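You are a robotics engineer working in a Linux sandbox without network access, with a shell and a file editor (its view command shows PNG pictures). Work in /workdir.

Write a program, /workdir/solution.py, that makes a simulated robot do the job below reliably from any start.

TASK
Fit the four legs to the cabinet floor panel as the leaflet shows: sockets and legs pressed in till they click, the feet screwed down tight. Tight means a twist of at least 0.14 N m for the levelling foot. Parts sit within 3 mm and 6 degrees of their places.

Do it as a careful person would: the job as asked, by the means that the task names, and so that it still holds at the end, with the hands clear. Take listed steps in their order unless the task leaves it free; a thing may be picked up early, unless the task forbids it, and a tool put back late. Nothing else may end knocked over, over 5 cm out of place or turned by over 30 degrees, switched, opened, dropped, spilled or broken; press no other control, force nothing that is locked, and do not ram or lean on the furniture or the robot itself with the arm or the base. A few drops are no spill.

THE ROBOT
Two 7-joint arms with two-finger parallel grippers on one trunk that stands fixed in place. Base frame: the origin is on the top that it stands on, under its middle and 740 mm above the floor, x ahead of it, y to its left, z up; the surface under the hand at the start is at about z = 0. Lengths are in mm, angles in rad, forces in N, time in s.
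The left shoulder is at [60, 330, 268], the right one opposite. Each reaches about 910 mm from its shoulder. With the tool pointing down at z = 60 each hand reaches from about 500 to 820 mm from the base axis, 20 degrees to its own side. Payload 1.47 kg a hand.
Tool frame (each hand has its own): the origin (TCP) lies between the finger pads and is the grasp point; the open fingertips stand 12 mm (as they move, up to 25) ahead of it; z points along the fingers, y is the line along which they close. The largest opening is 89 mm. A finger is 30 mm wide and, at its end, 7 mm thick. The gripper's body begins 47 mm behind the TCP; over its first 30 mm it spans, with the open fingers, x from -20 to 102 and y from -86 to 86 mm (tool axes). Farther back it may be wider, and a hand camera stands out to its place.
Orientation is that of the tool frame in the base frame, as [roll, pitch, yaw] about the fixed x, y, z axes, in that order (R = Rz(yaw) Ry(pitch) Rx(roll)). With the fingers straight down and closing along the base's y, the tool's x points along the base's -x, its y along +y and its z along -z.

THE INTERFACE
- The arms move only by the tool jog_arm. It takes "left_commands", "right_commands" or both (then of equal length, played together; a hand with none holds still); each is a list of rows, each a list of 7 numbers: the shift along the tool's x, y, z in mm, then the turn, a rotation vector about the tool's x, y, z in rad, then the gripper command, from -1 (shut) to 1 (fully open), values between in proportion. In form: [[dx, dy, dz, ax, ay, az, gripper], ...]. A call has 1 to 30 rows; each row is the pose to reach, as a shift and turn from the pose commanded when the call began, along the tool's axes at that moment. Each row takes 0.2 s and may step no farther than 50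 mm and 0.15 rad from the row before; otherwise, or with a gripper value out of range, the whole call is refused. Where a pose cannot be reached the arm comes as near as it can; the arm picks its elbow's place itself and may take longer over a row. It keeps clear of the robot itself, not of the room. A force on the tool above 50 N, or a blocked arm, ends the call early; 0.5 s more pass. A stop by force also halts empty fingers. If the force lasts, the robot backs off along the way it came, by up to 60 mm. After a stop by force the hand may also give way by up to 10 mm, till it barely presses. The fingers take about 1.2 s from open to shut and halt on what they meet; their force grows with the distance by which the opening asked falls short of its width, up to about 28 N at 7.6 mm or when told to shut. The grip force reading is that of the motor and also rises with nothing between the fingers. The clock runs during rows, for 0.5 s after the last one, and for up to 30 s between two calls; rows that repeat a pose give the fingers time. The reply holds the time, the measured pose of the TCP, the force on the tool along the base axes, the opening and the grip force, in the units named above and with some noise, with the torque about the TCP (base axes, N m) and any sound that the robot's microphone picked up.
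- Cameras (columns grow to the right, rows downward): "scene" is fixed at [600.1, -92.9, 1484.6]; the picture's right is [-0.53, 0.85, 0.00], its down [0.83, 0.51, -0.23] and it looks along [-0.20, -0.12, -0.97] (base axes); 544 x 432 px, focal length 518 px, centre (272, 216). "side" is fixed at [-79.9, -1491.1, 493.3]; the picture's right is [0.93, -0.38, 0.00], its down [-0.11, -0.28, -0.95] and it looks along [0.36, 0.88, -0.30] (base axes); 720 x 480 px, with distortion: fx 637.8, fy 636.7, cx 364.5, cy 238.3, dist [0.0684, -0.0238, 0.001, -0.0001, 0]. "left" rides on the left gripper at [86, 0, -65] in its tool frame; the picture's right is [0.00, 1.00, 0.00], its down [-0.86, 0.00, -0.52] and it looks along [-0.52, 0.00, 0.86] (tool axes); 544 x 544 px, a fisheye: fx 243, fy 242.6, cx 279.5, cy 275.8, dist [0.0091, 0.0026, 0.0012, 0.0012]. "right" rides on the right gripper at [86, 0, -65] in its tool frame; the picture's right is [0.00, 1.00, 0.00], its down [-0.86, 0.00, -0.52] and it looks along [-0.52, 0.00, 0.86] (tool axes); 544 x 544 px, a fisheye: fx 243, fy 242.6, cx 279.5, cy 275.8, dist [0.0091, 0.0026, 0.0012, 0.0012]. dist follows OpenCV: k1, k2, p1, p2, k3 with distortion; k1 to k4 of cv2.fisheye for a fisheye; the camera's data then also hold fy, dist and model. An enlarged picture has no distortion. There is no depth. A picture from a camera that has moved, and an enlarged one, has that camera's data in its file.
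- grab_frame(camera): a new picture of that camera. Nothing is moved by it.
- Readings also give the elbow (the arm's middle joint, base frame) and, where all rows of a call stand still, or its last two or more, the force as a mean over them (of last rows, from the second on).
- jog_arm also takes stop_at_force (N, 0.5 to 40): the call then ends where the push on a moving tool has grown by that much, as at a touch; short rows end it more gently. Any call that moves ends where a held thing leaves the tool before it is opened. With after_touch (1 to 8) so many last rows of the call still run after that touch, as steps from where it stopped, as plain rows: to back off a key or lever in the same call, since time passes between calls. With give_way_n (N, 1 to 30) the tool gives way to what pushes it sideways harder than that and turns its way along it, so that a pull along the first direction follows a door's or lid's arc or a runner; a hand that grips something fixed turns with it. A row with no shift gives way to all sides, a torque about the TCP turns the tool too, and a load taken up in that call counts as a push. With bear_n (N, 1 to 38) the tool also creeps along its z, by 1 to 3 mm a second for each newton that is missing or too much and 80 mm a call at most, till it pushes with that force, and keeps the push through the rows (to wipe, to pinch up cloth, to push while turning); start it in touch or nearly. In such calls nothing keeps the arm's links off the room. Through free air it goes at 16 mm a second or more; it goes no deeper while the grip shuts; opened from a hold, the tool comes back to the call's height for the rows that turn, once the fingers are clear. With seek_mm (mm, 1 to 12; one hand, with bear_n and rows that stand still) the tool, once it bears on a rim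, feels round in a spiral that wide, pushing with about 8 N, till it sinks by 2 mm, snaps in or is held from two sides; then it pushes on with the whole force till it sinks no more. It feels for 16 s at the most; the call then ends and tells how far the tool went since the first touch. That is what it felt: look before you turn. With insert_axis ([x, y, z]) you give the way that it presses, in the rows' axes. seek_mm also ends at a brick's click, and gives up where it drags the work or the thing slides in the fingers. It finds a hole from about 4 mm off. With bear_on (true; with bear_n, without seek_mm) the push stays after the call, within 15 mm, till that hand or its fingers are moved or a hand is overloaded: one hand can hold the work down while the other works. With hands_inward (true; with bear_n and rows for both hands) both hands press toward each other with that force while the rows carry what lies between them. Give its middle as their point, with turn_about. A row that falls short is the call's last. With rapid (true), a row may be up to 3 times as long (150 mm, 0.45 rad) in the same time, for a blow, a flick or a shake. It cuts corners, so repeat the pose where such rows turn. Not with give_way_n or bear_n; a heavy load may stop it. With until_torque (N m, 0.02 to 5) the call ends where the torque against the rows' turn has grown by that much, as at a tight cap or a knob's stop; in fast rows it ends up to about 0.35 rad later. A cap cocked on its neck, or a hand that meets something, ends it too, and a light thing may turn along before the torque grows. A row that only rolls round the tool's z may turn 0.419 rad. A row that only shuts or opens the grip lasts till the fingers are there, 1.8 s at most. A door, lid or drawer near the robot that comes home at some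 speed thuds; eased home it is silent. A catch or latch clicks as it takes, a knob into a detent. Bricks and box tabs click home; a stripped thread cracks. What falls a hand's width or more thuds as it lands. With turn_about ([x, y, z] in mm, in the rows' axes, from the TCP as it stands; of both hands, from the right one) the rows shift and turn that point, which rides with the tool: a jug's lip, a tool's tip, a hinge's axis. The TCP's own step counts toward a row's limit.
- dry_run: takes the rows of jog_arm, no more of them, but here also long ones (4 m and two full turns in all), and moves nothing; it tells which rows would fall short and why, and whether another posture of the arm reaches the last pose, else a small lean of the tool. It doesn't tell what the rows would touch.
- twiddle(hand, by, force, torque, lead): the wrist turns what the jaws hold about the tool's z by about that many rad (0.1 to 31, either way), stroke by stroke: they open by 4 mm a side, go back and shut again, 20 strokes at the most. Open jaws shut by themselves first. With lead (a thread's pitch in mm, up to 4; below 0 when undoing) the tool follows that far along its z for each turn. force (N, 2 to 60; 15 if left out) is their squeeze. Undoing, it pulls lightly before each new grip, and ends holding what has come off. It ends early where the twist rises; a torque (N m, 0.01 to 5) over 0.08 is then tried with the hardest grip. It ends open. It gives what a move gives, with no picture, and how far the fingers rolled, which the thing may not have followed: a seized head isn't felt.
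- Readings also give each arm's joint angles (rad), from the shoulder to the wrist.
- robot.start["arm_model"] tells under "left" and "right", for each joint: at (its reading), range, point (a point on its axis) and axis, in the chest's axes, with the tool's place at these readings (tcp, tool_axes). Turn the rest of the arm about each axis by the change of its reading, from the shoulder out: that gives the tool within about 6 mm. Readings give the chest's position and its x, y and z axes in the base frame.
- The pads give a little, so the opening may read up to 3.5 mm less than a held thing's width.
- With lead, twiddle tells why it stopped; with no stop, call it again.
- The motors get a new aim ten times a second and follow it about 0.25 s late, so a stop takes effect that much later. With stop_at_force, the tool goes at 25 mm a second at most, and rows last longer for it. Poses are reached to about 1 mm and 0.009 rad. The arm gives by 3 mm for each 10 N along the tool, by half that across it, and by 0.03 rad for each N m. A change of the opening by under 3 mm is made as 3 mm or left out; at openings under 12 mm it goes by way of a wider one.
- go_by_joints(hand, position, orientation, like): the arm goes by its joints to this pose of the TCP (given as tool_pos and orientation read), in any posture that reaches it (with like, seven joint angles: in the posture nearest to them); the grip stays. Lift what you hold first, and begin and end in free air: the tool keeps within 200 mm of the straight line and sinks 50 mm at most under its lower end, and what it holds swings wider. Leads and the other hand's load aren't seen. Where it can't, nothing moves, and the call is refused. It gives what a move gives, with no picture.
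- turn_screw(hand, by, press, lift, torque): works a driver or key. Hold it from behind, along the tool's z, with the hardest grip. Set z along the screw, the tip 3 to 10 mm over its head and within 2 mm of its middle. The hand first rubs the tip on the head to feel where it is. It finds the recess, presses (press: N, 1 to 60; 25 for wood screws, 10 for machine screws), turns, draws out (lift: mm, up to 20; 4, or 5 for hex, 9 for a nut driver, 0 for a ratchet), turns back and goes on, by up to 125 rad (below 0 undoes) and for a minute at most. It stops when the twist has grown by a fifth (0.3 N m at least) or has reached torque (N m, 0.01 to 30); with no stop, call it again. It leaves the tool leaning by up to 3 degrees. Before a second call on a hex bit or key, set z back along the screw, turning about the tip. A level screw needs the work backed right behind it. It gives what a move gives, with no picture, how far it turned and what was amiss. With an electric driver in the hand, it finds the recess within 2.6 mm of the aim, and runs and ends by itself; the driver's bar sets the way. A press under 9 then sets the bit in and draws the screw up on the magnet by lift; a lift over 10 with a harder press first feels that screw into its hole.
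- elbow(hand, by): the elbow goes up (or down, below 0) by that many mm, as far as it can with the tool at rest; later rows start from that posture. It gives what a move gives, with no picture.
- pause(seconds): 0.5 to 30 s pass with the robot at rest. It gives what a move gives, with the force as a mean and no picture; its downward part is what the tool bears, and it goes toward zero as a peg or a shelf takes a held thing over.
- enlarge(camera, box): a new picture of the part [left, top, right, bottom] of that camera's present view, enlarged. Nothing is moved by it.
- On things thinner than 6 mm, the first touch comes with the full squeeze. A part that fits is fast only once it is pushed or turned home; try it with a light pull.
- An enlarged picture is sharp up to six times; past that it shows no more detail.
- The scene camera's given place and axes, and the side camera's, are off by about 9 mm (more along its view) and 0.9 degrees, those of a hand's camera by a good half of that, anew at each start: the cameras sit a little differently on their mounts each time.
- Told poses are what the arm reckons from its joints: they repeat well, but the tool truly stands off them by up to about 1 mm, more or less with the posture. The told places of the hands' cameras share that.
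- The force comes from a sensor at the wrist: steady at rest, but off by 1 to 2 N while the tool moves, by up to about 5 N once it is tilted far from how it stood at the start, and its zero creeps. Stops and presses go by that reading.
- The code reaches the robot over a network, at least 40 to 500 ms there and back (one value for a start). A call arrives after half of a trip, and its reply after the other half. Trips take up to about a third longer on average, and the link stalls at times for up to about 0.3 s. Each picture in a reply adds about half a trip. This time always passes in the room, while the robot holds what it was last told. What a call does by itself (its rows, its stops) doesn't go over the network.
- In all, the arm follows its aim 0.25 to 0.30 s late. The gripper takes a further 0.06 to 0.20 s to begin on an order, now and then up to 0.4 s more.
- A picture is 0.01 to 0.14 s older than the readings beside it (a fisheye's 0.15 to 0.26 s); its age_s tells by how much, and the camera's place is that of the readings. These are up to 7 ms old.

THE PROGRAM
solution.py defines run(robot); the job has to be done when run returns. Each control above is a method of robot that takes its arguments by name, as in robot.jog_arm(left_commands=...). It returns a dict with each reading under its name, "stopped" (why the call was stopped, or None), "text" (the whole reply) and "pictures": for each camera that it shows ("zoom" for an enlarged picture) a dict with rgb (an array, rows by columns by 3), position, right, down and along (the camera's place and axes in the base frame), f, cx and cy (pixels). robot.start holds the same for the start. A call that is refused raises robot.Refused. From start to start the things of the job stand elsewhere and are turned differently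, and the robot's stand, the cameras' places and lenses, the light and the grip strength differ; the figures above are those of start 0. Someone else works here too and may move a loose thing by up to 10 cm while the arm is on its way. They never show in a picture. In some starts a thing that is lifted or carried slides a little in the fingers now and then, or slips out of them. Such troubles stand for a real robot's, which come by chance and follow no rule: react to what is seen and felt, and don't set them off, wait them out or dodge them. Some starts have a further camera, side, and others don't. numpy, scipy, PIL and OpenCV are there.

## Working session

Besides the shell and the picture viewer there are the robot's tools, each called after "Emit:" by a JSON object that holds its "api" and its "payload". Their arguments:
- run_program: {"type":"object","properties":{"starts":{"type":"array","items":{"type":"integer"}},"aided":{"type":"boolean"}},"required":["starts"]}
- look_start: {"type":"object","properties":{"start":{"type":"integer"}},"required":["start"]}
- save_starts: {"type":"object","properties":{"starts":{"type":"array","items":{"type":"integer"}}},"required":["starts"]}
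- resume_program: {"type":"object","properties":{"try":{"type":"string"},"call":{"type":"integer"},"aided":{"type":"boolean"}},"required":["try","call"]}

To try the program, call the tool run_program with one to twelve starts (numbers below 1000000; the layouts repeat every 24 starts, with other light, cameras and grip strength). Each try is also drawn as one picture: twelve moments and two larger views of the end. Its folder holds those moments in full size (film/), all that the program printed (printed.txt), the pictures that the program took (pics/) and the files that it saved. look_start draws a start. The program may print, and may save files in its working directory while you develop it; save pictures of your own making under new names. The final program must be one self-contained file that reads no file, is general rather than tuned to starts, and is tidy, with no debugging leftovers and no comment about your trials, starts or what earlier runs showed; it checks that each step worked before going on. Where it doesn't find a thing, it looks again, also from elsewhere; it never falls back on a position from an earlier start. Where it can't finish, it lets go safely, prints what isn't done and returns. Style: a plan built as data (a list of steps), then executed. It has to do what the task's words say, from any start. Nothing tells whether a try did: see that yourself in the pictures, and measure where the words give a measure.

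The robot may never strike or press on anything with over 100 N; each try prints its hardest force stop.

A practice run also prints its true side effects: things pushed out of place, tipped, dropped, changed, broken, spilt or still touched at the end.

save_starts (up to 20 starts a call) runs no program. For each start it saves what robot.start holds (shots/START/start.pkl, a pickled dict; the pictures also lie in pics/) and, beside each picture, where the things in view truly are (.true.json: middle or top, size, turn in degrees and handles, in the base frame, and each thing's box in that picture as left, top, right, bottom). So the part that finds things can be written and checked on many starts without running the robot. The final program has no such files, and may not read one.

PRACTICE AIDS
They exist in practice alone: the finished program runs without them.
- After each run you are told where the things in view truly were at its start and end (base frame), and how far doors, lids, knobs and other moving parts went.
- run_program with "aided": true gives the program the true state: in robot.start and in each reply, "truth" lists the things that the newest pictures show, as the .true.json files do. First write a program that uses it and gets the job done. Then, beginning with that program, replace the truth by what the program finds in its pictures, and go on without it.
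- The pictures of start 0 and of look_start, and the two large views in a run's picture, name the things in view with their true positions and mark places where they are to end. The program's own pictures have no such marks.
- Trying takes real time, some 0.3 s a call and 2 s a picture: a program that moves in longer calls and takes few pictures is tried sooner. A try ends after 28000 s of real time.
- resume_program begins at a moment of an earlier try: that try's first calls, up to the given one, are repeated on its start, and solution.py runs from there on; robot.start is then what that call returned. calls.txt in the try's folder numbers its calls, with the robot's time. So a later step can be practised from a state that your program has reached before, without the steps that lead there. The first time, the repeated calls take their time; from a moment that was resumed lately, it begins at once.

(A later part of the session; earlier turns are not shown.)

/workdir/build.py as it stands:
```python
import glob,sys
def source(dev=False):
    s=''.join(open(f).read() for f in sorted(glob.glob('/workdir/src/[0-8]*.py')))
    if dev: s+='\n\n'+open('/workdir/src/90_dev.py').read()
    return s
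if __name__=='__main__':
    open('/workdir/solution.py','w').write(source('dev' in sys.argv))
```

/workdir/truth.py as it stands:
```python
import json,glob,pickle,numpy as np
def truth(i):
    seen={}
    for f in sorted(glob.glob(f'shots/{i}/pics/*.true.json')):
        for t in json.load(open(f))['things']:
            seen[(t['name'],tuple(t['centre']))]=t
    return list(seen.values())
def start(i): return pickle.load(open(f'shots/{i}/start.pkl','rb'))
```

```bash
cd /workdir; cat src/40_plan.py; cat t_plan.py
```

```text
# ------------------------------------------------------------------ planning

PAD = 16.0          # half the width of a finger pad
HOVER = 100.0       # the hand comes straight down from this far above its work
CAMERA = pose_of((86, 0, -65), (0, -0.5427, 0)) @ flat_pose(0, 0, np.pi / 2)
GRIP_ANGLES = np.radians(np.arange(-165, 181, 15))
SPINS = np.radians(np.arange(0, 360, 15))
LEVERS = np.array([800, 750, 500, 500, 260, 260, 130])
# A place to work: the tool's pose there, and the postures there and above it.
Station = namedtuple('Station', 'cost pose low high')
# A way to hold a part: its pose in the tool frame, and the width between the pads.
Grasp = namedtuple('Grasp', 'angle pose width')
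# A way to move a part; spot is its pose at a stop on the way, or None for the hole.
Transfer = namedtuple('Transfer', 'cost hand part grasp opening pick place spot')


def grasp_of(part, angle):
    """Pads across the part's axis; at angle 0 the fingers point along it, from its upper end."""
    sine, cosine = np.sin(angle), np.cos(angle)
    from_below = cosine < -0.3
    width, stop = GRIPS[part.kind][int(from_below)]
    tip = fingertip(width)
    overlap = 12.5 if part.kind == 'leg' and not part.standing else PAD
    axis = np.array([sine, 0, -cosine])
    across = np.array([cosine * (1 if angle >= 0 else -1), 0, abs(sine)])
    along = (PAD if from_below else -PAD) * abs(sine) - tip * cosine - stop
    origin = across * (PAD * abs(cosine) + tip * abs(sine) - overlap) + axis * along
    return Grasp(angle, pose_of(origin, (0, np.pi - angle, 0)), width)


def tool_poses(pose, grasp, skews=(0,)):
    """Poses of the tool that hold a part at this pose, with the pads upright."""
    spins = SPINS if abs(pose[2, 2]) > 0.99 else (0, np.pi)
    poses = [pose @ flat_pose(0, 0, spin) @ inverse(grasp.pose) for spin in spins]
    return [shifted(flat_pose(0, 0, skew) @ shifted(tool, -tool[:3, 3]), tool[:3, 3])
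            for tool in poses if tool[2, 2] < 0.02 for skew in skews]


def strain(joints):
    """How awkward postures are: near a limit, twisted or short of freedom."""
    spare = np.minimum(joints - LOWER, UPPER - joints)
    rates = jacobian(*link_frames(joints))
    freedom = np.sqrt(np.abs(np.linalg.det(rates @ np.swapaxes(rates, -1, -2))))
    return (np.exp(-spare / 0.2).sum(-1) + 0.15 * joints[..., 2] ** 2 + 0.07 * joints[..., 4] ** 2
            + 0.3 * np.maximum(-joints[..., 5], 0) + 0.08 / (freedom + 0.03))


class Planner:
    """Finds grasps, viewpoints and ways for one arm while the other stays parked."""

    def __init__(self, scene, rig):
        self.scene, self.rig = scene, rig
        self.random = np.random.default_rng(1)
        self.parking = {}

    def solids(self, hand, parked=True, **skip):
        other = OTHER[hand]
        joints = self.parking[other] if parked else self.rig.joints(other)
        spheres = Body(other).spheres(joints)
        return self.scene.solids(spheres + (0, 0, 0, 8), **skip)

    @staticmethod
    def gaps(body, solids, joints):
        """For each posture, the least gap around the arm and that around the hand."""
        centres = body.centres(joints)
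        moving = body.link > 0
        gaps = solids.distance(centres[:, moving]) - body.radius[moving]
        in_hand = body.link[moving] == 7
        return np.minimum(gaps[:, ~in_hand].min(1), body.own_gap(centres) + 4), gaps[:, in_hand].min(1)

    def choose_parking(self):
        """For each arm a folded posture that is clear of the room and far from the work."""
        solids = self.scene.solids()
        for hand in HANDS:
            joints = np.array([(swing, -0.8, 0, 2.45, 0, 1.49, 0) for swing in np.arange(0.6, -2.3, -0.1)])
            body = Body(hand)
            gap = np.minimum.accumulate(np.minimum(*self.gaps(body, solids, joints)))
            tips = body.centres(joints)[:, -1]
            room = np.minimum(length(tips - shoulder(OTHER[hand])), 850) + np.minimum(
                length((tips - self.scene.panel[:3, 3])[:, :2]), 450)
            self.parking[hand] = joints[np.argmax(room + 12 * np.minimum(gap, 45))]

    def station(self, hand, poses, openings, solids, rise=HOVER, slant=False, least_gap=1.5):
        """The easiest of these tool poses that the hand can come to, straight down or along its fingers; or None."""
        poses = [pose for pose in poses
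                 if length(pose[:3, 3] - TOOL_LENGTH * pose[:3, 2] - shoulder(hand)) < 772]
        if not poses:
            return None
        spheres = np.concatenate([hand_spheres(round(opening)) for opening in openings])
        points = np.array([apply(pose, spheres[:, :3]) for pose in poses])
        backs = np.array([rise * (-1.3 * pose[:3, 2] if slant else UP) for pose in poses])
        lifts = np.linspace(0, 1, 5 if rise else 1)[:, None, None, None] * backs[:, None]
        gaps = np.sort((solids.distance(points + lifts) - spheres[:, 3]).min(0), 1)[:, :12]
        options = []
        for pose, back, gap in zip(poses, backs, gaps):
            joints = postures(hand, pose) if gap[0] > least_gap else []
            if len(joints):
                costs = strain(joints) + np.exp(-gap / 8).mean() + 0.03 * np.abs(joints - self.rig.joints(hand)).sum(1)
                options += [(costs[i], pose, back, joints[i]) for i in np.argsort(costs)[:60]]
        options.sort(key=lambda option: option[0])
        body, best = Body(hand, max(openings)), None
        for first in range(0, min(len(options), 480), 40):
            batch = options[first:first + 40]
            if best and batch[0][0] > best.cost:
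                break
            gaps = self.gaps(body, solids, np.array([option[3] for option in batch]))[0]
            costs = np.array([option[0] for option in batch]) + np.exp(-np.maximum(gaps, 0) / 25)
            for i in [i for i in np.argsort(costs) if gaps[i] > 9][:6]:
                if best and costs[i] > best.cost:
                    break
                _, pose, back, joints = batch[i]
                way = follow(hand, joints, shifted(pose, back), 3)
                if way is not None and self.gaps(body, solids, way)[0].min() > 9:
                    best = Station(costs[i], pose, joints, way[-1])
        return best

    def pick_station(self, hand, part, grasp, skews=(0,)):
        """Where to take a part with this grasp, and how far to open for it."""
        solids = self.solids(hand, skip_part=part)
        poses = tool_poses(part.pose, grasp, skews)
        for play, slant, cost in ((10, False, 0), (4.5, False, 0.6), (6, True, 1)) if skews == (0,) else ((25, False, 0),):
            opening = min(grasp.width + 2 * play, OPEN)
            pick = self.station(hand, poses, (grasp.width, opening), solids, slant=slant)
            if pick:
                return pick._replace(cost=pick.cost + cost), opening
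        return None, None

    def hole_station(self, hand, kind, hole, grasp):
        """Where to hold a part home in a hole. A foot needs room for the hand to turn."""
        solids = self.solids(hand, skip_hole=hole)
        poses = tool_poses(self.scene.hole_pose(hole, SEAT[kind]), grasp)
        rise = ENTRY[kind] - SEAT[kind] + 55
        place = self.station(hand, poses, (grasp.width, grasp.width + 16), solids, rise)
        if place and kind == 'foot':
            turned = np.tile(place.low, (24, 1))
            turned[:, 6] = SPINS - np.pi
            gap = np.minimum(*self.gaps(Body(hand, 70), solids, turned)).min()
            return place._replace(cost=place.cost + 3 * np.exp(-gap / 15)) if gap > 0 else None
        return place

    def direct(self, part, hole, places, hands=HANDS):
        """The best way to fit a part without putting it down, or None; places caches stations."""
        best = None
        for hand, angle in itertools.product(hands, sorted(GRIP_ANGLES, key=lambda a: awkward(part.kind, a))):
            cost = awkward(part.kind, angle)
            grasp = grasp_of(part, angle)
            if cost > (best.cost - 1.0 if best else 9) or not tool_poses(part.pose, grasp):
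                continue
            key = (hand, angle, part.standing)
            if key not in places:
                places[key] = self.hole_station(hand, part.kind, hole, grasp)
            if not places[key] or (best and cost + places[key].cost > best.cost - 0.3):
                continue
            pick, opening = self.pick_station(hand, part, grasp)
            if pick and (not best or cost + pick.cost + places[key].cost < best.cost):
                best = Transfer(cost + pick.cost + places[key].cost, hand, part, grasp, opening, pick, places[key], None)
        return best

    def spots(self, part, hands):
        """Free places to put a part down, the handiest for these hands first."""
        scene = self.scene
        points = at_height(GRID[::3, ::3].reshape(-1, 2), 0)
        inset = scene.inset(scene.panel, PANEL, points)
        points[inset > 0, 2] = PANEL[2]
        points = points[(scene.inset(scene.bench, BENCH, points) > 130) & (np.abs(inset) > 75)]
        room = scene.solids(skip_part=part).distance(points + 100 * UP)
        others = [other.middle for other in scene.loose if other is not part] + list(apply(scene.panel, HOLES))
        apart = length(points[:, None, :2] - np.array(others)[:, :2]).min(1)
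        costs = sum(((length((points - shoulder(hand))[:, :2]) - 420) / 200) ** 2 for hand in hands)
        costs = costs + 3 * np.exp((90 - apart) / 40) + length(points - part.middle) / 1500
        chosen = []
        for i in np.argsort(costs):
            if room[i] > 85 and apart[i] > 95 and all(length(points[i] - point) > 120 for point in chosen):
                chosen.append(points[i])
                if len(chosen) == 3:
                    break
        return chosen

    def put_station(self, hand, part, grasp, spot):
        return self.station(hand, tool_poses(spot, grasp), (grasp.width, min(grasp.width + 16, OPEN)),
                            self.solids(hand, skip_part=part))

    def resting_options(self, kind, rest, point):
        standing = abs(np.sin(RESTS[kind][rest])) > 0.99
        return [resting_pose(kind, rest, point[:2], yaw, point[2]) for yaw in ([0] if standing else SPINS[::3])]

    def by_stop(self, part, hole, places):
        """The best way to move a part to where it can be taken anew, or None."""
        picks = []
        for skews in ((0,), (-0.35, 0.35), (-0.7, 0.7))[:1 if part.standing else 3]:
            for hand, angle in itertools.product(HANDS, GRIP_ANGLES):
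                grasp = grasp_of(part, angle)
                pick, opening = self.pick_station(hand, part, grasp, skews)
                if pick:
                    picks.append((pick.cost + (1 + pick.pose[2, 2]), hand, grasp, opening, pick))
            if picks:
                break
        picks.sort(key=lambda option: option[0])
        finishers = [hand for (hand, *_), place in places.items() if place]
        finisher = min(finishers or HANDS, key=lambda hand: length(self.scene.hole_pose(hole)[:3, 3] - shoulder(hand)))
        # A part that cannot be set upright in one go is first laid on its side.
        for rest in (0, 2) if part.kind != 'leg' else (0, 1):
            best = None
            for cost, hand, grasp, opening, pick in picks:
                if best and cost > best.cost - 2:
                    break
                for point in self.spots(part, (hand, finisher)):
                    for spot in self.resting_options(part.kind, rest, point):
                        place = self.put_station(hand, part, grasp, spot)
                        if not place or (best and cost + place.cost > best.cost - 1):
                            continue
                        onward = self.onward(part, Part(part.kind, rest, spot), hole, places)
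                        if onward < np.inf and (not best or cost + place.cost + onward < best.cost):
                            best = Transfer(cost + place.cost + onward, hand, part, grasp, opening, pick, place, spot)
                    if best:
                        break
            if best:
                return best
        return None

    def onward(self, part, moved, hole, places):
        """The cost of fitting a part once it has been moved."""
        loose = self.scene.loose
        self.scene.loose = [other for other in loose if other is not part]
        transfer = self.direct(moved, hole, places)
        self.scene.loose = loose
        return transfer.cost if transfer else 20 if moved.rest == 2 and part.rest != 2 else np.inf

    def transfer(self, kind, hole):
        """How to bring the most suitable loose part of a kind to a hole, or nearer to it."""
        scene = self.scene
        parts = [part for part in scene.loose if part.kind == kind]
        holes = [other for other in range(len(HOLES)) if kind not in scene.fitted[other]]

        def effort(part, other):
            ends = np.array([part.middle, scene.hole_pose(other)[:3, 3]])
            return length(ends[0] - ends[1]) / 1000 + min(
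                (((length((ends - shoulder(hand))[:, :2]) - 420) / 250) ** 4).sum() for hand in HANDS)

        efforts = np.array([[effort(part, other) for other in holes] for part in parts])
        ranks = efforts[:, holes.index(hole)].argsort().argsort() + 1.0
        for row, column in zip(*linear_sum_assignment(efforts)):
            ranks[row] *= holes[column] != hole
        ranks += [2.5 * part.failures + 5 * (part.distance > SIGHT) for part in parts]
        parts = [parts[i] for i in np.argsort(ranks)]
        places = {}
        for way, part in ((self.direct, parts[0]), (self.by_stop, parts[0]),
                          *itertools.product((self.direct, self.by_stop), parts[1:])):
            transfer = way(part, hole, places)
            if transfer:
                return transfer
        raise Setback(f'no {kind} can be brought to hole {hole + 1}')

    def viewpoint(self, hand, target, heights, headings=SPINS[::2]):
        """A station from which the hand's camera has a point in the clear part of its picture."""
        solids = self.solids(hand)
        for pitches in ((0.0, -0.35), (0.35,), (0.7,)):
            poses = []
            for height, heading, pitch in itertools.product(heights, headings, pitches):
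                tool = pose_of((0, 0, height), (0, 0, heading)) @ pose_of(turn=(0, np.pi - pitch, 0))
                camera = tool @ CAMERA
                ray = camera[:3, :3] @ (0, -0.25, 1)
                poses.append(shifted(tool, target - camera[:3, 3] - ray * (target[2] - camera[2, 3]) / ray[2]))
            station = self.station(hand, poses, (OPEN,), solids, rise=0, least_gap=25)
            if station:
                return station
        return None

    def route(self, body, goal):
        """Postures that lead clear of everything from the present one to the goal."""
        hand, start = body.hand, self.rig.joints(body.hand)
        solids = self.solids(hand, parked=False)
        loaded = len(body.link) > len(Body(hand).link)

        def clearance(joints):
            tips = link_frames(joints)[1][:, 7] * MIRROR[hand]
            gap = np.minimum(np.minimum(*self.gaps(body, solids, joints)), tips[:, 2] - 70)
            if loaded:
                # What slips out has to land where it can be taken up again.
                gap = np.minimum.reduce([gap, self.scene.inset(self.scene.bench, BENCH, tips) / 3, (450 - tips[:, 2]) / 2,
                                         20 - self.scene.inset(self.scene.leaflet, LEAFLET, tips) / 3])
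            return gap

        nodes = [start, goal]
        for joints, rise in itertools.product((start, goal, (start + goal) / 2), (0, 80, 170)):
            way = follow(hand, joints, shifted(tool_pose(hand, joints), rise * UP), 3)
            nodes += [] if way is None else [way[-1]]
        nodes, blocked, checked = np.array(nodes), set(), set()
        for spread in (0.25, 0.45, 0.7, 1.0):
            share = self.random.random((120, 1))
            extra = start * share + goal * (1 - share) + spread * self.random.normal(size=(120, 7))
            extra[:, 1] -= spread / 2
            nodes = np.concatenate([nodes, np.clip(extra, LOWER + 0.15, UPPER - 0.15)])
            gaps = clearance(nodes)
            usable = np.flatnonzero((gaps > 22) | (np.arange(len(nodes)) < 2))
            travel = np.abs(nodes[usable, None] - nodes[usable]) @ LEVERS
            costs = travel + 300
            for a, b in blocked:
                costs[np.ix_(usable == a, usable == b)] = costs[np.ix_(usable == b, usable == a)] = np.inf
            for _ in range(60):
                before = csgraph.dijkstra(costs, indices=1, return_predecessors=True)[1]
                path = [0]
                while path[-1] != 1 and before[path[-1]] >= 0:
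                    path.append(before[path[-1]])
                if path[-1] != 1:
                    break
                for i, j in zip(path, path[1:]):
                    a, b = usable[i], usable[j]
                    share = np.linspace(0, 1, int(min(travel[i, j] / 40, 70)) + 3)
                    # The way may be as tight as its ends are, but only near them.
                    need = np.minimum(18, np.minimum(gaps[a] - 3 + share * travel[i, j] / 40,
                                                     gaps[b] - 3 + (1 - share) * travel[i, j] / 40))
                    if (a, b) not in checked and (clearance(nodes[a] + share[:, None] * (nodes[b] - nodes[a])) < need).any():
                        blocked.add((a, b))
                        costs[i, j] = costs[j, i] = np.inf
                        break
                    checked.add((a, b))
                else:
                    return nodes[usable[path]]
        print('DBG',gaps[:8].round(),start.round(2),goal.round(2),self.gaps(body,solids,nodes[:2]),body.own_gap(body.centres(nodes[:2])),len(usable),len(blocked),tool_pose(hand,start)[:3,3].round(),tool_pose(hand,goal)[:3,3].round())
        raise Setback(f'the {hand} arm finds no clear way')


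def awkward(kind, angle):
    """How unsuited a grip angle is for putting a part home."""
    if kind == 'foot':
        return 0 if abs(angle) < 0.01 else np.inf
    if abs(angle) > 1.6:
        return np.inf
    return 1.5 * abs(angle) if kind == 'socket' else abs(abs(angle) - 0.85) * (1.2 if abs(angle) > 0.85 else 0.3)


def pieces(hand, start, goal):
    """Stops on a straight way through joint space, so close that the tool moves nearly straight between them."""
    tips = link_frames(np.linspace(start, goal, 9))[1][:, 7]
    bow = length(tips - np.linspace(tips[0], tips[-1], 9)).max()
    sag = min(tips[0, 2], tips[-1, 2]) - tips[:, 2].min()
    if bow < 130 and sag < 30 and (np.abs(goal - start) < (1.3, 1.3, 1.0, 1.3, 1.3, 1.3, 2.8)).all():
        return [goal]
    middle = (start + goal) / 2
    return pieces(hand, start, middle) + pieces(hand, middle, goal)


from build import source
exec(source())
from truth import *
import time,pickle,sys
W=pickle.load(open('worlds.pkl','rb'))
KIND={'corner socket':'socket','threaded leg':'leg','levelling foot':'foot'}
class FakeRig:
    def __init__(s,st): s.q={h:np.array(st[h+'_joint angles']) for h in HANDS}
    def joints(s,h): return s.q[h]
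def true_scene(i):
    sc=Scene();sc.bench,sc.leaflet,sc.panel=W[i if i else 24]
    seen={}
    for k in (i,i+24):
      if k<40:
        for t in truth(k):
            if not any(n==t['name'] and length(np.subtract(c,t['centre']))<20 for n,c in seen): seen[(t['name'],tuple(t['centre']))]=t
    for t in seen.values():
        x,y=t['centre'][:2];a=np.radians(t['yaw'])
        if t['name'] in KIND: sc.loose.append(Part(KIND[t['name']],0,resting_pose(KIND[t['name']],0,(x,y),a,0)))
        elif 'panel' in t['name']: sc.panel=flat_pose(x,y,a)
        elif 'leaflet' in t['name']: sc.leaflet=flat_pose(x,y,a+np.pi*round((yaw_of(sc.leaflet)-a)/np.pi))
    return sc
def simulate(i,verbose=False):
    sc=true_scene(i);rig=FakeRig(start(i));P=Planner(sc,rig);P.choose_parking();out=[];t0=time.time();npc=0
    for h in HANDS: rig.q[h]=P.parking[h]
    def go(body,q):
        nonlocal npc
        r=P.route(body,q);npc+=sum(len(pieces(body.hand,a,b)) for a,b in zip(r,r[1:]));rig.q[body.hand]=q
    for kind in SHAPES:
        for hole in range(4):
            if not any(p.kind==kind for p in sc.loose): out.append('NONE');sc.fitted[hole].append(kind);continue
            try:
              for _ in range(4):
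                t=time.time();T=P.transfer(kind,hole);h=T.hand
                out.append(f"{kind[0]}{h[0].upper()}{np.degrees(T.grasp.angle):.0f}{'*' if T.spot is not None else ''}({T.cost:.1f})")
                if verbose: print(out[-1],T.part.middle.round(),T.opening,T.pick.low.round(2),T.place.low.round(2),'%.1f'%(time.time()-t))
                if length(rig.q[OTHER[h]]-P.parking[OTHER[h]])>.1: go(Body(OTHER[h]),P.parking[OTHER[h]])
                go(Body(h),T.pick.high);sc.loose.remove(T.part)
                go(Body(h,T.grasp.width,part_spheres(T.part.shape,T.grasp.pose)),T.place.high)
                if T.spot is None: break
                sc.loose.append(Part(kind,int(np.argmin(np.abs(np.sin(RESTS[kind])-T.spot[2,2]))),T.spot))
            except Setback as e: out.append('FAIL '+str(e))
            sc.fitted[hole].append(kind)
    print(i,'%.0fs'%(time.time()-t0),npc,[round(P.parking[h][0],1).item() for h in HANDS],' '.join(out),flush=True)
if __name__=='__main__':
    print(np.round(CAMERA,3)) if len(sys.argv)<3 else 0
    for i in map(int,sys.argv[1:]): simulate(i,len(sys.argv)<3)
```

```bash
cd /workdir; cat src/20_vision.py src/30_parts.py
```

```text
# ------------------------------------------------------------------ pictures

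RED, BLUE = 0, 2
WOOD_TINT = 0.33    # log(red / blue) of the bench top over that of white
GLARE = 0.2         # pixels by which bright areas spread into dark ones
CELL = 10.0
GRID = np.stack(np.meshgrid(np.arange(-700, 1400, CELL), np.arange(-1300, 1300, CELL), indexing='ij'), -1)
Outline = namedtuple('Outline', 'points normals channels')


def at_height(xy, height):
    return np.concatenate([xy, np.full(xy.shape[:-1] + (1,), height)], -1)


def disc(radius):
    return cv2.getStructuringElement(cv2.MORPH_ELLIPSE, (2 * radius + 1,) * 2)


def fill(mask, polygons, value=1):
    for polygon in polygons:
        cv2.fillConvexPoly(mask, np.round(np.clip(polygon, -4e3, 4e3) * 8).astype(np.int32), value, shift=3)
    return mask


class View:
    """A picture with its camera, and the pixels in which the robot is not in the way."""

    def __init__(self, camera, picture, robot_spheres, mount=np.zeros(6)):
        self.camera = camera
        axes = np.array([picture['right'], picture['down'], picture['along']], float).T
        self.told = pose_of(picture['position'], Rotation.from_matrix(axes).as_rotvec())
        self.focal = np.array([picture['f'], picture.get('fy', picture['f'])])
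        self.centre = np.array([picture['cx'], picture['cy']])
        self.fisheye = picture['dist'] if picture.get('model') == 'fisheye' else None
        self.rgb = cv2.GaussianBlur(np.asarray(picture['rgb'], np.float32), (0, 0), 0.8)
        self.size = self.rgb.shape[:2]
        self.robot_spheres = robot_spheres
        self.mount(mount)
        self.sort_colours()

    def mount(self, error):
        """Correct the told pose by the camera's mounting error, and mask the robot."""
        self.pose = self.told @ pose_of(error[:3], error[3:])
        self.to_camera = inverse(self.pose)
        clear = np.ones(self.size, np.uint8)
        if self.fisheye is not None:
            clear[:] = 0
            cv2.circle(clear, (self.size[1] // 2, self.size[0] // 2), self.size[0] // 2 - 9, 1, -1)
        centres, radii = apply(self.to_camera, self.robot_spheres[:, :3]), self.robot_spheres[:, 3]
        distance = length(centres)
        radii = radii + 1.5 + 0.015 * distance
        shown = (distance > 1.2 * radii) & (centres[:, 2] > -0.3 * distance)
        centres, radii, distance = centres[shown], radii[shown], distance[shown]
        side = np.cross(centres, (0.6, 0.8, 0))
        side /= length(side)[:, None]
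        ahead = centres / distance[:, None]
        turn = np.arange(12)[:, None, None] * np.pi / 6
        rims = ahead + np.tan(np.arcsin(radii / distance))[:, None] * (
            np.cos(turn) * side + np.sin(turn) * np.cross(ahead, side))
        fill(clear, self.image_of(rims).swapaxes(0, 1)[(rims[..., 2] > -0.7).all(0)], 0)
        self.clear = clear > 0

    def sort_colours(self):
        """Find the camera's colour cast, and with it the wood and the white."""
        smooth = cv2.blur(self.rgb, (3, 3))
        self.grey = smooth.mean(2)
        tint = np.log((smooth[..., RED] + 2) / (smooth[..., BLUE] + 2))
        counts, edges = np.histogram(tint[(self.grey > 60) & (self.grey < 245)], np.arange(-0.2, 0.8, 0.01))
        counts = np.sqrt(ndimage.gaussian_filter1d(counts.astype(float), 3))
        apart = round(WOOD_TINT * 100)
        cast = edges[np.argmax(counts[:50] + counts[apart:apart + 50])]
        self.tint = tint - cast
        self.wood = (self.tint > WOOD_TINT / 2) & (self.tint < 0.75) & (self.grey > 25)
        wood = self.wood & self.clear
        self.level = np.median(self.grey[wood]) if wood.sum() > 2000 else 0.8 * np.percentile(self.grey, 80)
        self.wood &= self.grey > 0.3 * self.level
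        self.white = (self.tint < WOOD_TINT / 2) & (self.grey > 0.7 * self.level)

    def bend(self, angle):
        return angle * np.polyval([*self.fisheye[::-1], 1], angle * angle)

    def image_of(self, points):
        """Pixels of points that are given in the camera's frame."""
        if self.fisheye is None:
            scale = 1 / np.maximum(points[..., 2], 1e-3)
        else:
            out = np.hypot(points[..., 0], points[..., 1]) + 1e-9
            scale = self.bend(np.arctan2(out, points[..., 2])) / out
        return points[..., :2] * scale[..., None] * self.focal + self.centre

    def project(self, points):
        return self.image_of(apply(self.to_camera, points))

    def ground(self, pixels, height):
        """Where the rays through pixels of a hand camera meet a level plane."""
        flat = (np.asarray(pixels, float) - self.centre) / self.focal
        bent = angle = length(flat)[..., None] + 1e-9
        for _ in range(4):
            angle = angle * bent / self.bend(angle)
        rays = np.concatenate([flat * np.sin(angle) / bent, np.cos(angle)], -1) @ self.pose[:3, :3].T
        return self.pose[:3, 3] + rays * (height - self.pose[2, 3]) / np.minimum(rays[..., 2:], -1e-3)

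    def sample(self, mask, pixels):
        """A mask's values at pixels; zero outside the picture."""
        column, row = np.moveaxis(np.round(np.clip(pixels, -1, 9999)).astype(int), -1, 0)
        inside = (column >= 0) & (column < self.size[1]) & (row >= 0) & (row < self.size[0])
        return mask[row * inside, column * inside] * inside

    def hull(self, corners):
        """The image of a convex solid, as a mask."""
        share = np.linspace(0, 1, 9)[:, None, None, None]
        points = apply(self.to_camera, corners[:, None] * share + corners * (1 - share)).reshape(-1, 3)
        pixels = self.image_of(points[points[:, 2] > 0]).astype(np.float32)
        return fill(np.zeros(self.size, np.uint8), [cv2.convexHull(pixels)[:, 0]] if len(pixels) else []) > 0

    def hide(self, mask):
        self.clear = self.clear & ~mask

    def edges(self, pixels, outline, span):
        """For each pixel, the way along its normal to a bright-to-dark edge, and whether there is one."""
        ways = np.arange(-span - 1, span + 1.01, 0.5)
        probes = (pixels[:, None] + ways[:, None] * outline.normals[:, None]).astype(np.float32)
        rows = np.arange(len(pixels))
        values = cv2.remap(self.rgb, probes, None, cv2.INTER_LINEAR)[rows, :, outline.channels]
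        fall = values[:, :-2] - values[:, 2:]
        weight = 1 - 0.4 * (ways[1:-1] / span) ** 2
        # The panel's own edge is the one that begins in its white top.
        white = values[:, np.maximum(np.arange(fall.shape[1]) - 2, 0)] / (values.max(1, keepdims=True) + 1)
        weight = weight * np.where(outline.channels[:, None] == BLUE, white ** 3, 1)
        best = np.argmax((fall * weight)[:, 2:-2], 1) + 2
        best += np.argmax([fall[rows, best + k] for k in (-1, 0, 1)], 0) - 1
        before, peak, after = (fall[rows, best + k] for k in (-1, 0, 1))
        way = ways[best + 1] - GLARE + 0.25 * (after - before) / np.maximum(2 * peak - before - after, 1e-3)
        found = (peak >= np.maximum(before, after)) & (peak > 2 + 0.03 * values[rows, best])
        return way, found & self.sample(self.clear, pixels + way[:, None] * outline.normals)


# ------------------------------------------------- outlines and their fitting

@lru_cache(maxsize=None)
def rims_of(shape):
    turn = np.arange(32) * np.pi / 16
    return np.array([[(radius * np.cos(a), radius * np.sin(a), z) for z in (low, high) for a in turn]
                     for low, high, radius in shape])


def silhouette(view, shape, relative):
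    """Convex polygons that make up a part's image; relative is its pose in the camera."""
    pixels = view.image_of(apply(relative, rims_of(shape))).astype(np.float32)
    return [cv2.convexHull(rims)[:, 0] for rims in pixels]


def part_outline(view, shape, relative):
    """Points of a part that lie on the border of its image."""
    rims = rims_of(shape)
    pixels = view.image_of(apply(relative, rims))
    hulls = []
    for points, image in zip(rims, pixels):
        order = cv2.convexHull(image.astype(np.float32), returnPoints=False)[:, 0]
        sides = image[np.roll(order, -1)] - image[order]
        inward = sides[:, ::-1] * (-1, 1) / (length(sides)[:, None] + 1e-9)
        spans = points[np.roll(order, -1)] - points[order]
        counts = np.ceil(length(spans) / 4.5).astype(int)
        which = np.repeat(np.arange(len(order)), counts)
        share = np.concatenate([(np.arange(count) + 0.5) / count for count in counts])
        hulls.append((points[order][which] + share[:, None] * spans[which], inward[which],
                      image[order][which] + share[:, None] * sides[which], inward, (inward * image[order]).sum(1)))
    points, normals = [], []
    for hull in hulls:
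        outer = np.ones(len(hull[0]), bool)
        for other in hulls:
            if other is not hull:
                outer &= (hull[2] @ other[3].T - other[4]).min(1) < -0.2
        points.append(hull[0][outer])
        normals.append(hull[1][outer])
    points = np.concatenate(points)
    return Outline(points, np.concatenate(normals), np.full(len(points), RED))


def panel_outline(view, scene, relative):
    """The panel's edges, its empty holes and the borders of the parts fitted to it."""
    half = np.array(PANEL[:2]) / 2
    points, along = [], []
    for axis, side in itertools.product((0, 1), (1, -1)):
        for way in np.arange(4 - half[1 - axis], half[1 - axis] - 3, 6):
            points.append(np.append(np.roll((side * half[axis], way), axis), PANEL[2]))
            along.append(np.append(np.roll((side, 0), axis), 0))
    ring = np.array([(np.cos(a), np.sin(a), 0) for a in np.arange(24) * np.pi / 12])
    outlines = []
    for hole, place in enumerate(HOLES):
        if scene.fitted[hole]:
            foot = pose_of((*place[:2], 0))
            stack = part_outline(view, scene.stack(hole), relative @ foot)
            outlines.append(stack._replace(points=apply(foot, stack.points)))
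        else:
            points += list(place + HOLE_RADIUS * ring)
            along += list(-ring)
    points, outward = np.array(points), np.array(along)
    pixels = view.image_of(apply(relative, points))
    tangents = view.image_of(apply(relative, points + np.cross(UP, outward))) - pixels
    normals = tangents[:, ::-1] * (-1, 1) / (length(tangents)[:, None] + 1e-9)
    outlines.append(Outline(points, normals, np.full(len(points), BLUE)))
    return Outline(*(np.concatenate(column) for column in zip(*outlines)))


def match_edges(view, outline, relative, span):
    """Outline points with the edge found for each, and the number of points in plain view."""
    pixels = view.image_of(apply(relative, outline.points))
    shown = view.sample(view.clear, pixels)
    outline, pixels = Outline(*(column[shown] for column in outline)), pixels[shown]
    if not shown.any():
        return outline.points, outline.normals, np.zeros(0), 0
    way, found = view.edges(pixels, outline, span)
    targets = (pixels * outline.normals).sum(1) + way
    return outline.points[found], outline.normals[found], targets[found], shown.sum()


def fit_edges(views, outline_of, relative_of, spread, spans):
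    """Fit a model to the edges in views.

    relative_of(view, values) is the model's pose in a camera; the values start
    at zero and may stray by spread. Returns them, the share of the visible
    outline that then lies on an edge, and the number of such points.
    """
    spread = np.asarray(spread, float)
    values = np.zeros(len(spread))
    for span in spans:
        matches = []
        for view in views:
            relative = relative_of(view, values)
            matches.append(match_edges(view, outline_of(view, relative), relative, span))

        def misses(trial):
            return np.concatenate([
                (view.image_of(apply(relative_of(view, trial), points)) * normals).sum(1) - targets
                for view, (points, normals, targets, _) in zip(views, matches)])

        miss = misses(values)
        slopes = np.array([misses(values + step) - miss for step in np.diag(spread * 1e-3)]).T * 1e3
        change = np.zeros(len(spread))
        for scale in np.geomspace(span / 2, max(span / 8, 0.5), 6):
            weights = 1 / (1 + ((miss + slopes @ change) / scale) ** 2) ** 2 / 2
            change = -np.linalg.solve((slopes.T * weights) @ slopes + np.eye(len(spread)),
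                                      (slopes.T * weights) @ miss + values / spread)
        values = values + change * spread
    hits = np.exp(-(misses(values) / 0.9) ** 2).sum()
    return values, hits / max(sum(match[3] for match in matches), 1), hits


# ----------------------------------------------- the bench, leaflet and panel

def overhead(views, colour, height):
    """For each cell of the grid: how many views show the colour there, and how many another."""
    having, lacking = np.zeros((2,) + GRID.shape[:2], np.float32)
    for view in views:
        points = at_height(GRID, height)
        pixels = view.project(points)
        steep = length(GRID - view.pose[:2, 3]) < 2.6 * (view.pose[2, 3] - height)
        shown, has = view.sample(view.clear, pixels) & steep, view.sample(getattr(view, colour), pixels)
        having += shown & has
        lacking += shown & ~has
    return having, lacking


def box(x, y, width, depth):
    """A rectangle with soft edges."""
    return np.clip(np.minimum(width / 2 - np.abs(x), depth / 2 - np.abs(y)) / CELL + 0.5, 0, 1)


def best_place(layers, reach, yaws, allowed=True):
    """The score and level pose at which patterns, as functions of x and y, best match their maps."""
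    offsets = np.arange(-reach, reach + 1, CELL)
    dx, dy = np.meshgrid(offsets, offsets, indexing='ij')

    def match(yaw):
        x, y = dx * np.cos(yaw) + dy * np.sin(yaw), dy * np.cos(yaw) - dx * np.sin(yaw)
        score = sum(cv2.filter2D(layer.astype(np.float32), -1, pattern(x, y).astype(np.float32),
                                 borderType=cv2.BORDER_CONSTANT) for layer, pattern in layers)
        score = np.where(allowed, score, -np.inf)
        return score.max(), yaw, tuple(GRID.reshape(-1, 2)[np.argmax(score)])

    yaw = max(map(match, yaws))[1]
    score, yaw, xy = max(map(match, yaw + np.radians([-2, -1, 0, 1, 2])))
    return score, flat_pose(*xy, yaw)


def find_bench(views):
    wood, other = overhead(views, 'wood', 0)
    share = (wood - other) / (wood + other + 0.5)
    inside = np.where(wood > 0, np.maximum(share, 0), 0.3 * share)
    return best_place([(inside, lambda x, y: box(x, y, *BENCH)),
                       (-share, lambda x, y: box(x, y, BENCH[0] + 200, BENCH[1] + 200) - box(x, y, *BENCH))],
                      950, np.radians(np.arange(0, 180, 4)), length(GRID) < 800)[1]


def find_panel(views, allowed):
    """The likeliest place of a white rectangle of the panel's size."""
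    white, other = overhead(views, 'white', PANEL[2])
    share = (white - other) / (white + other + 0.5)
    width, depth = PANEL[:2]
    return best_place([(share, lambda x, y: 3 * box(x, y, width, depth) - 2 * box(x, y, width + 60, depth + 60))],
                      300, np.radians(np.arange(0, 180, 4)), allowed)[1]


def find_leaflet(views, scene):
    """The leaflet hides the wood under it and stands by the wall; returns it and the bench facing that wall."""
    wood, other = overhead(views, 'wood', 0)
    points = at_height(GRID, 0)
    free = (scene.inset(scene.bench, BENCH, points) > 10) & (scene.inset(scene.panel, PANEL, points) < -10)
    hidden = free * (other - 3 * wood) / (other + 3 * wood + 0.3)
    width, depth = LEAFLET[:2]
    options = []
    for half_turn in (0, np.pi):
        bench = scene.bench @ flat_pose(0, 0, half_turn)
        from_wall = BENCH[1] / 2 - apply(inverse(bench), points)[..., 1]
        score, leaflet = best_place(
            [(hidden, lambda x, y: 2 * box(x, y + depth / 4, width, depth / 2)
              - box(x, y + depth / 4 + 20, width + 80, depth / 2 + 40))],
            300, yaw_of(bench) + np.radians(np.arange(-20, 21, 4)), (from_wall > 50) & (from_wall < 300))
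        options.append((score, leaflet, bench))
    return max(options, key=lambda option: option[0])[1:]


def refine_panel(view, scene, panel, spans):
    """The panel's pose from its edges in one view, with the support for it."""
    values, support, hits = fit_edges(
        [view], lambda view, relative: panel_outline(view, scene, relative),
        lambda view, values: view.to_camera @ panel @ flat_pose(*values), (10, 10, 0.05), spans)
    return panel @ flat_pose(*values), support, hits


def calibrate(views, scene):
    """One hand camera's mounting error and the panel's pose, from several views of it."""
    values, support, hits = fit_edges(
        views, lambda view, relative: panel_outline(view, scene, relative),
        lambda view, values: inverse(view.told @ pose_of(values[:3], values[3:6]))
        @ scene.panel @ flat_pose(*values[6:]),
        (6, 6, 10, 0.01, 0.01, 0.01, 15, 15, 0.05), (14, 9, 5, 3, 2, 2))
    return values[:6], scene.panel @ flat_pose(*values[6:]), support, hits


# ----------------------------------------------------------- the loose parts

SIGHT = 680.0       # parts are looked for up to this far from a hand camera
Fit = namedtuple('Fit', 'score area part')


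class PartFinder:
    """Explains the patches of one hand-camera view that are neither wood nor panel."""

    def __init__(self, view, scene):
        self.view, self.scene = view, scene
        pixels = np.stack(np.meshgrid(*(np.arange(0.5, size, 2) for size in view.size[::-1])), -1)
        self.places = cv2.resize(view.ground(pixels, PANEL[2]).astype(np.float32), view.size[::-1])
        on_panel = scene.inset(scene.panel, PANEL, self.places) > 3
        on_bench = scene.inset(scene.bench, BENCH, self.places) > 35
        self.range = length(self.places - view.pose[:3, 3])
        dark = view.grey < 0.42 * view.level
        bluish = (view.tint < -0.085) & (view.grey < 1.05 * view.level)
        neutral = (view.tint < WOOD_TINT / 2) & (view.grey < 1.1 * view.level)
        patch = np.where(on_panel, dark | bluish, neutral | (dark & (view.tint * view.grey < 0.11 * view.level)))
        corners = np.array(list(itertools.product(*((-size / 2 - 3, size / 2 + 3) for size in PANEL[:2]), (0, PANEL[2]))))
        panel_side = view.hull(apply(scene.panel, corners)) & ~on_panel
        doubtful = (panel_side | ~on_bench) & ~(bluish & on_bench) & (view.grey > 0.25 * view.level)
        self.known = view.clear & ~doubtful & (self.range < SIGHT + 150)
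        self.patch = cv2.morphologyEx((patch & self.known).astype(np.uint8), cv2.MORPH_OPEN, disc(1)) > 0
        self.yellow = (view.tint > 1.0) & (view.rgb[..., 1] > 0.6 * view.rgb[..., RED]) & self.known & on_bench
        self.yellow &= view.rgb[..., RED] > 0.7 * view.level
        for hole in range(len(HOLES)):
            self.explain(scene.stack(hole) or ((PANEL[2] - 1, PANEL[2], HOLE_RADIUS + 2),), scene.hole_pose(hole))

    def cover(self, shape, pose):
        return fill(np.zeros(self.view.size, np.uint8), silhouette(self.view, shape, self.view.to_camera @ pose))

    def explain(self, shape, pose):
        self.known &= cv2.dilate(self.cover(shape, pose), disc(2)) == 0

    def shares(self, part):
        """How much of a part's image is in plain view, how much of that is patch, and how much around it."""
        cover = self.cover(part.shape, part.pose)
        x, y, width, height = cv2.boundingRect(cover)
        margin = max(2, min(width, height) // 7)
        window = np.s_[max(y - 2 * margin, 0):y + height + 2 * margin, max(x - 2 * margin, 0):x + width + 2 * margin]
        cover, known, patch = cover[window], self.known[window], self.patch[window]
        inside = (cv2.erode(cover, disc(1)) > 0) & known
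        around = (cv2.dilate(cover, disc(margin + 1)) > cv2.dilate(cover, disc(1))) & known
        if inside.sum() < 40:
            return 0, 0, 1, inside, window
        whole = cv2.contourArea(cv2.convexHull(np.concatenate(
            silhouette(self.view, part.shape, self.view.to_camera @ part.pose))))
        return (cover & known).sum() / whole, patch[inside].mean(), patch[around].sum() / (around.sum() + 1), inside, window

    def refine(self, kind, rest, xy, yaw):
        """Fit one guess to the edges and judge it."""
        view, shape = self.view, SHAPES[kind]
        floor = self.scene.floor((*xy, 0))
        start = resting_pose(kind, rest, (0, 0), yaw, floor)
        distance = length((*xy, floor) - view.pose[:3, 3])
        scale = view.focal[0] / distance
        values, support, hits = fit_edges(
            [view], lambda view, relative: part_outline(view, shape, relative),
            lambda view, values: view.to_camera @ flat_pose(*(xy + values[:2]), values[2]) @ start,
            (8, 8, 0.2 if abs(start[2, 2]) < 0.99 else 1e-6), (round(2 + 5 * scale), round(2 + 2 * scale), 2))
        part = Part(kind, rest, flat_pose(*(xy + values[:2]), values[2]) @ start, distance)
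        shown, filled, spill, inside, window = self.shares(part)
        if shown < 0.45 or filled < 0.7 or hits < 12 or self.yellow[window][inside].mean() > 0.01:
            return Fit(0, 0, part)
        brightness = np.percentile(view.grey[window][inside], 75) / view.level
        wrong_colour = max(0.58 - brightness, 0) if kind == 'foot' else max(brightness - 0.55, 0)
        part.distance = distance / min(shown + 0.2, 1)
        return Fit(support * min(filled + 0.1, 1) - 0.5 * spill - 3 * wrong_colour - 0.06 * (rest > 0), inside.sum(), part)

    def guesses(self, seed, rests):
        """For each kind of rest, the place and heading near a pixel that best cover the patch."""
        view = self.view
        reach = int(min(115 * view.focal[0] / self.range[seed[1], seed[0]], 220)) + 4
        zoom = min(36 / reach, 1)
        size = round(2 * reach * zoom)
        warp = np.array([[zoom, 0, (reach - seed[0]) * zoom], [0, zoom, (reach - seed[1]) * zoom]])
        evidence = cv2.warpAffine(self.known * (2 * self.patch.astype(np.float32) - 1), warp, (size, size))
        floor = self.scene.floor(self.places[seed[1], seed[0]])
        found = []
        for kind, rest in rests:
            options = []
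            standing = abs(np.sin(RESTS[kind][rest])) > 0.99
            for yaw in [0] if standing else np.arange(16) * np.pi / 8:
                middle = Part(kind, rest, resting_pose(kind, rest, (0, 0), yaw, floor)).middle
                pose = resting_pose(kind, rest, view.ground(seed, middle[2])[:2], yaw, floor)
                polygons = [(polygon - seed + reach) * zoom
                            for polygon in silhouette(view, SHAPES[kind], view.to_camera @ pose)]
                cover = fill(np.zeros((size, size), np.uint8), polygons)
                x, y, width, height = cv2.boundingRect(cover)
                if min(width, height) < 2:
                    continue
                cover = cover[y:y + height, x:x + width].astype(np.float32)
                gain = cv2.matchTemplate(evidence, cover, cv2.TM_CCORR)
                # The seed has to stay inside the part.
                rows, columns = size // 2 - np.array(np.nonzero(cover))
                valid = (rows >= 0) & (columns >= 0) & (rows < gain.shape[0]) & (columns < gain.shape[1])
                if valid.any():
                    rows, columns = rows[valid], columns[valid]
                    best = np.argmax(gain[rows, columns])
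                    pixel = seed + np.array([columns[best] - x, rows[best] - y]) / zoom
                    options.append((gain[rows[best], columns[best]], yaw, view.ground(pixel, middle[2])[:2]))
            if options:
                gain, yaw, xy = max(options, key=lambda option: option[0])
                found += [(gain, kind, rest, xy, yaw + flip) for flip in ([0] if standing else [0, np.pi])]
        most = max((guess[0] for guess in found), default=0)
        return [guess[1:] for guess in found if guess[0] > 0.5 * most]

    def identify(self, seed):
        fits = [self.refine(*guess) for guess in self.guesses(seed, [(kind, 0) for kind in RESTS])]
        if max((fit.score for fit in fits), default=0) < 0.75:
            unusual = [(kind, rest) for kind in RESTS for rest in range(1, len(RESTS[kind]))]
            fits += [self.refine(*guess) for guess in self.guesses(seed, unusual)]
        largest = max((fit.area for fit in fits), default=0)
        fits = [fit for fit in fits if fit.score > 0.3]
        return max(fits, key=lambda fit: fit.score + 0.3 * fit.area / largest).part if fits else None

    def search(self, sight):
        """The parts in view, and the places of patches that no part explains."""
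        parts, doubts = [], []
        tried = self.range > sight
        for _ in range(20):
            thickness = cv2.distanceTransform((self.patch & self.known).astype(np.uint8), cv2.DIST_L2, 3)
            thickness *= (thickness > 2.5) * ~tried * self.range / self.view.focal[0]
            seed = np.array(cv2.minMaxLoc(thickness)[3])
            if thickness.max() < 10:
                break
            part = self.identify(seed)
            if part:
                parts.append(part)
                self.explain(part.shape, part.pose)
            else:
                doubts.append(self.places[seed[1], seed[0]])
                tried |= length(self.places - doubts[-1]) < 35
        return parts, doubts

    def is_gone(self, part):
        shown, filled = self.shares(part)[:2]
        return shown > 0.5 and filled < 0.4

    def clutter(self):
        """Places of the black and yellow things that are no part of the job."""
        count, _, stats, centres = cv2.connectedComponentsWithStats(self.yellow.astype(np.uint8))
        return [self.view.ground(centres[i], 45)[:2] for i in range(1, count) if stats[i, cv2.CC_STAT_AREA] > 15]
```

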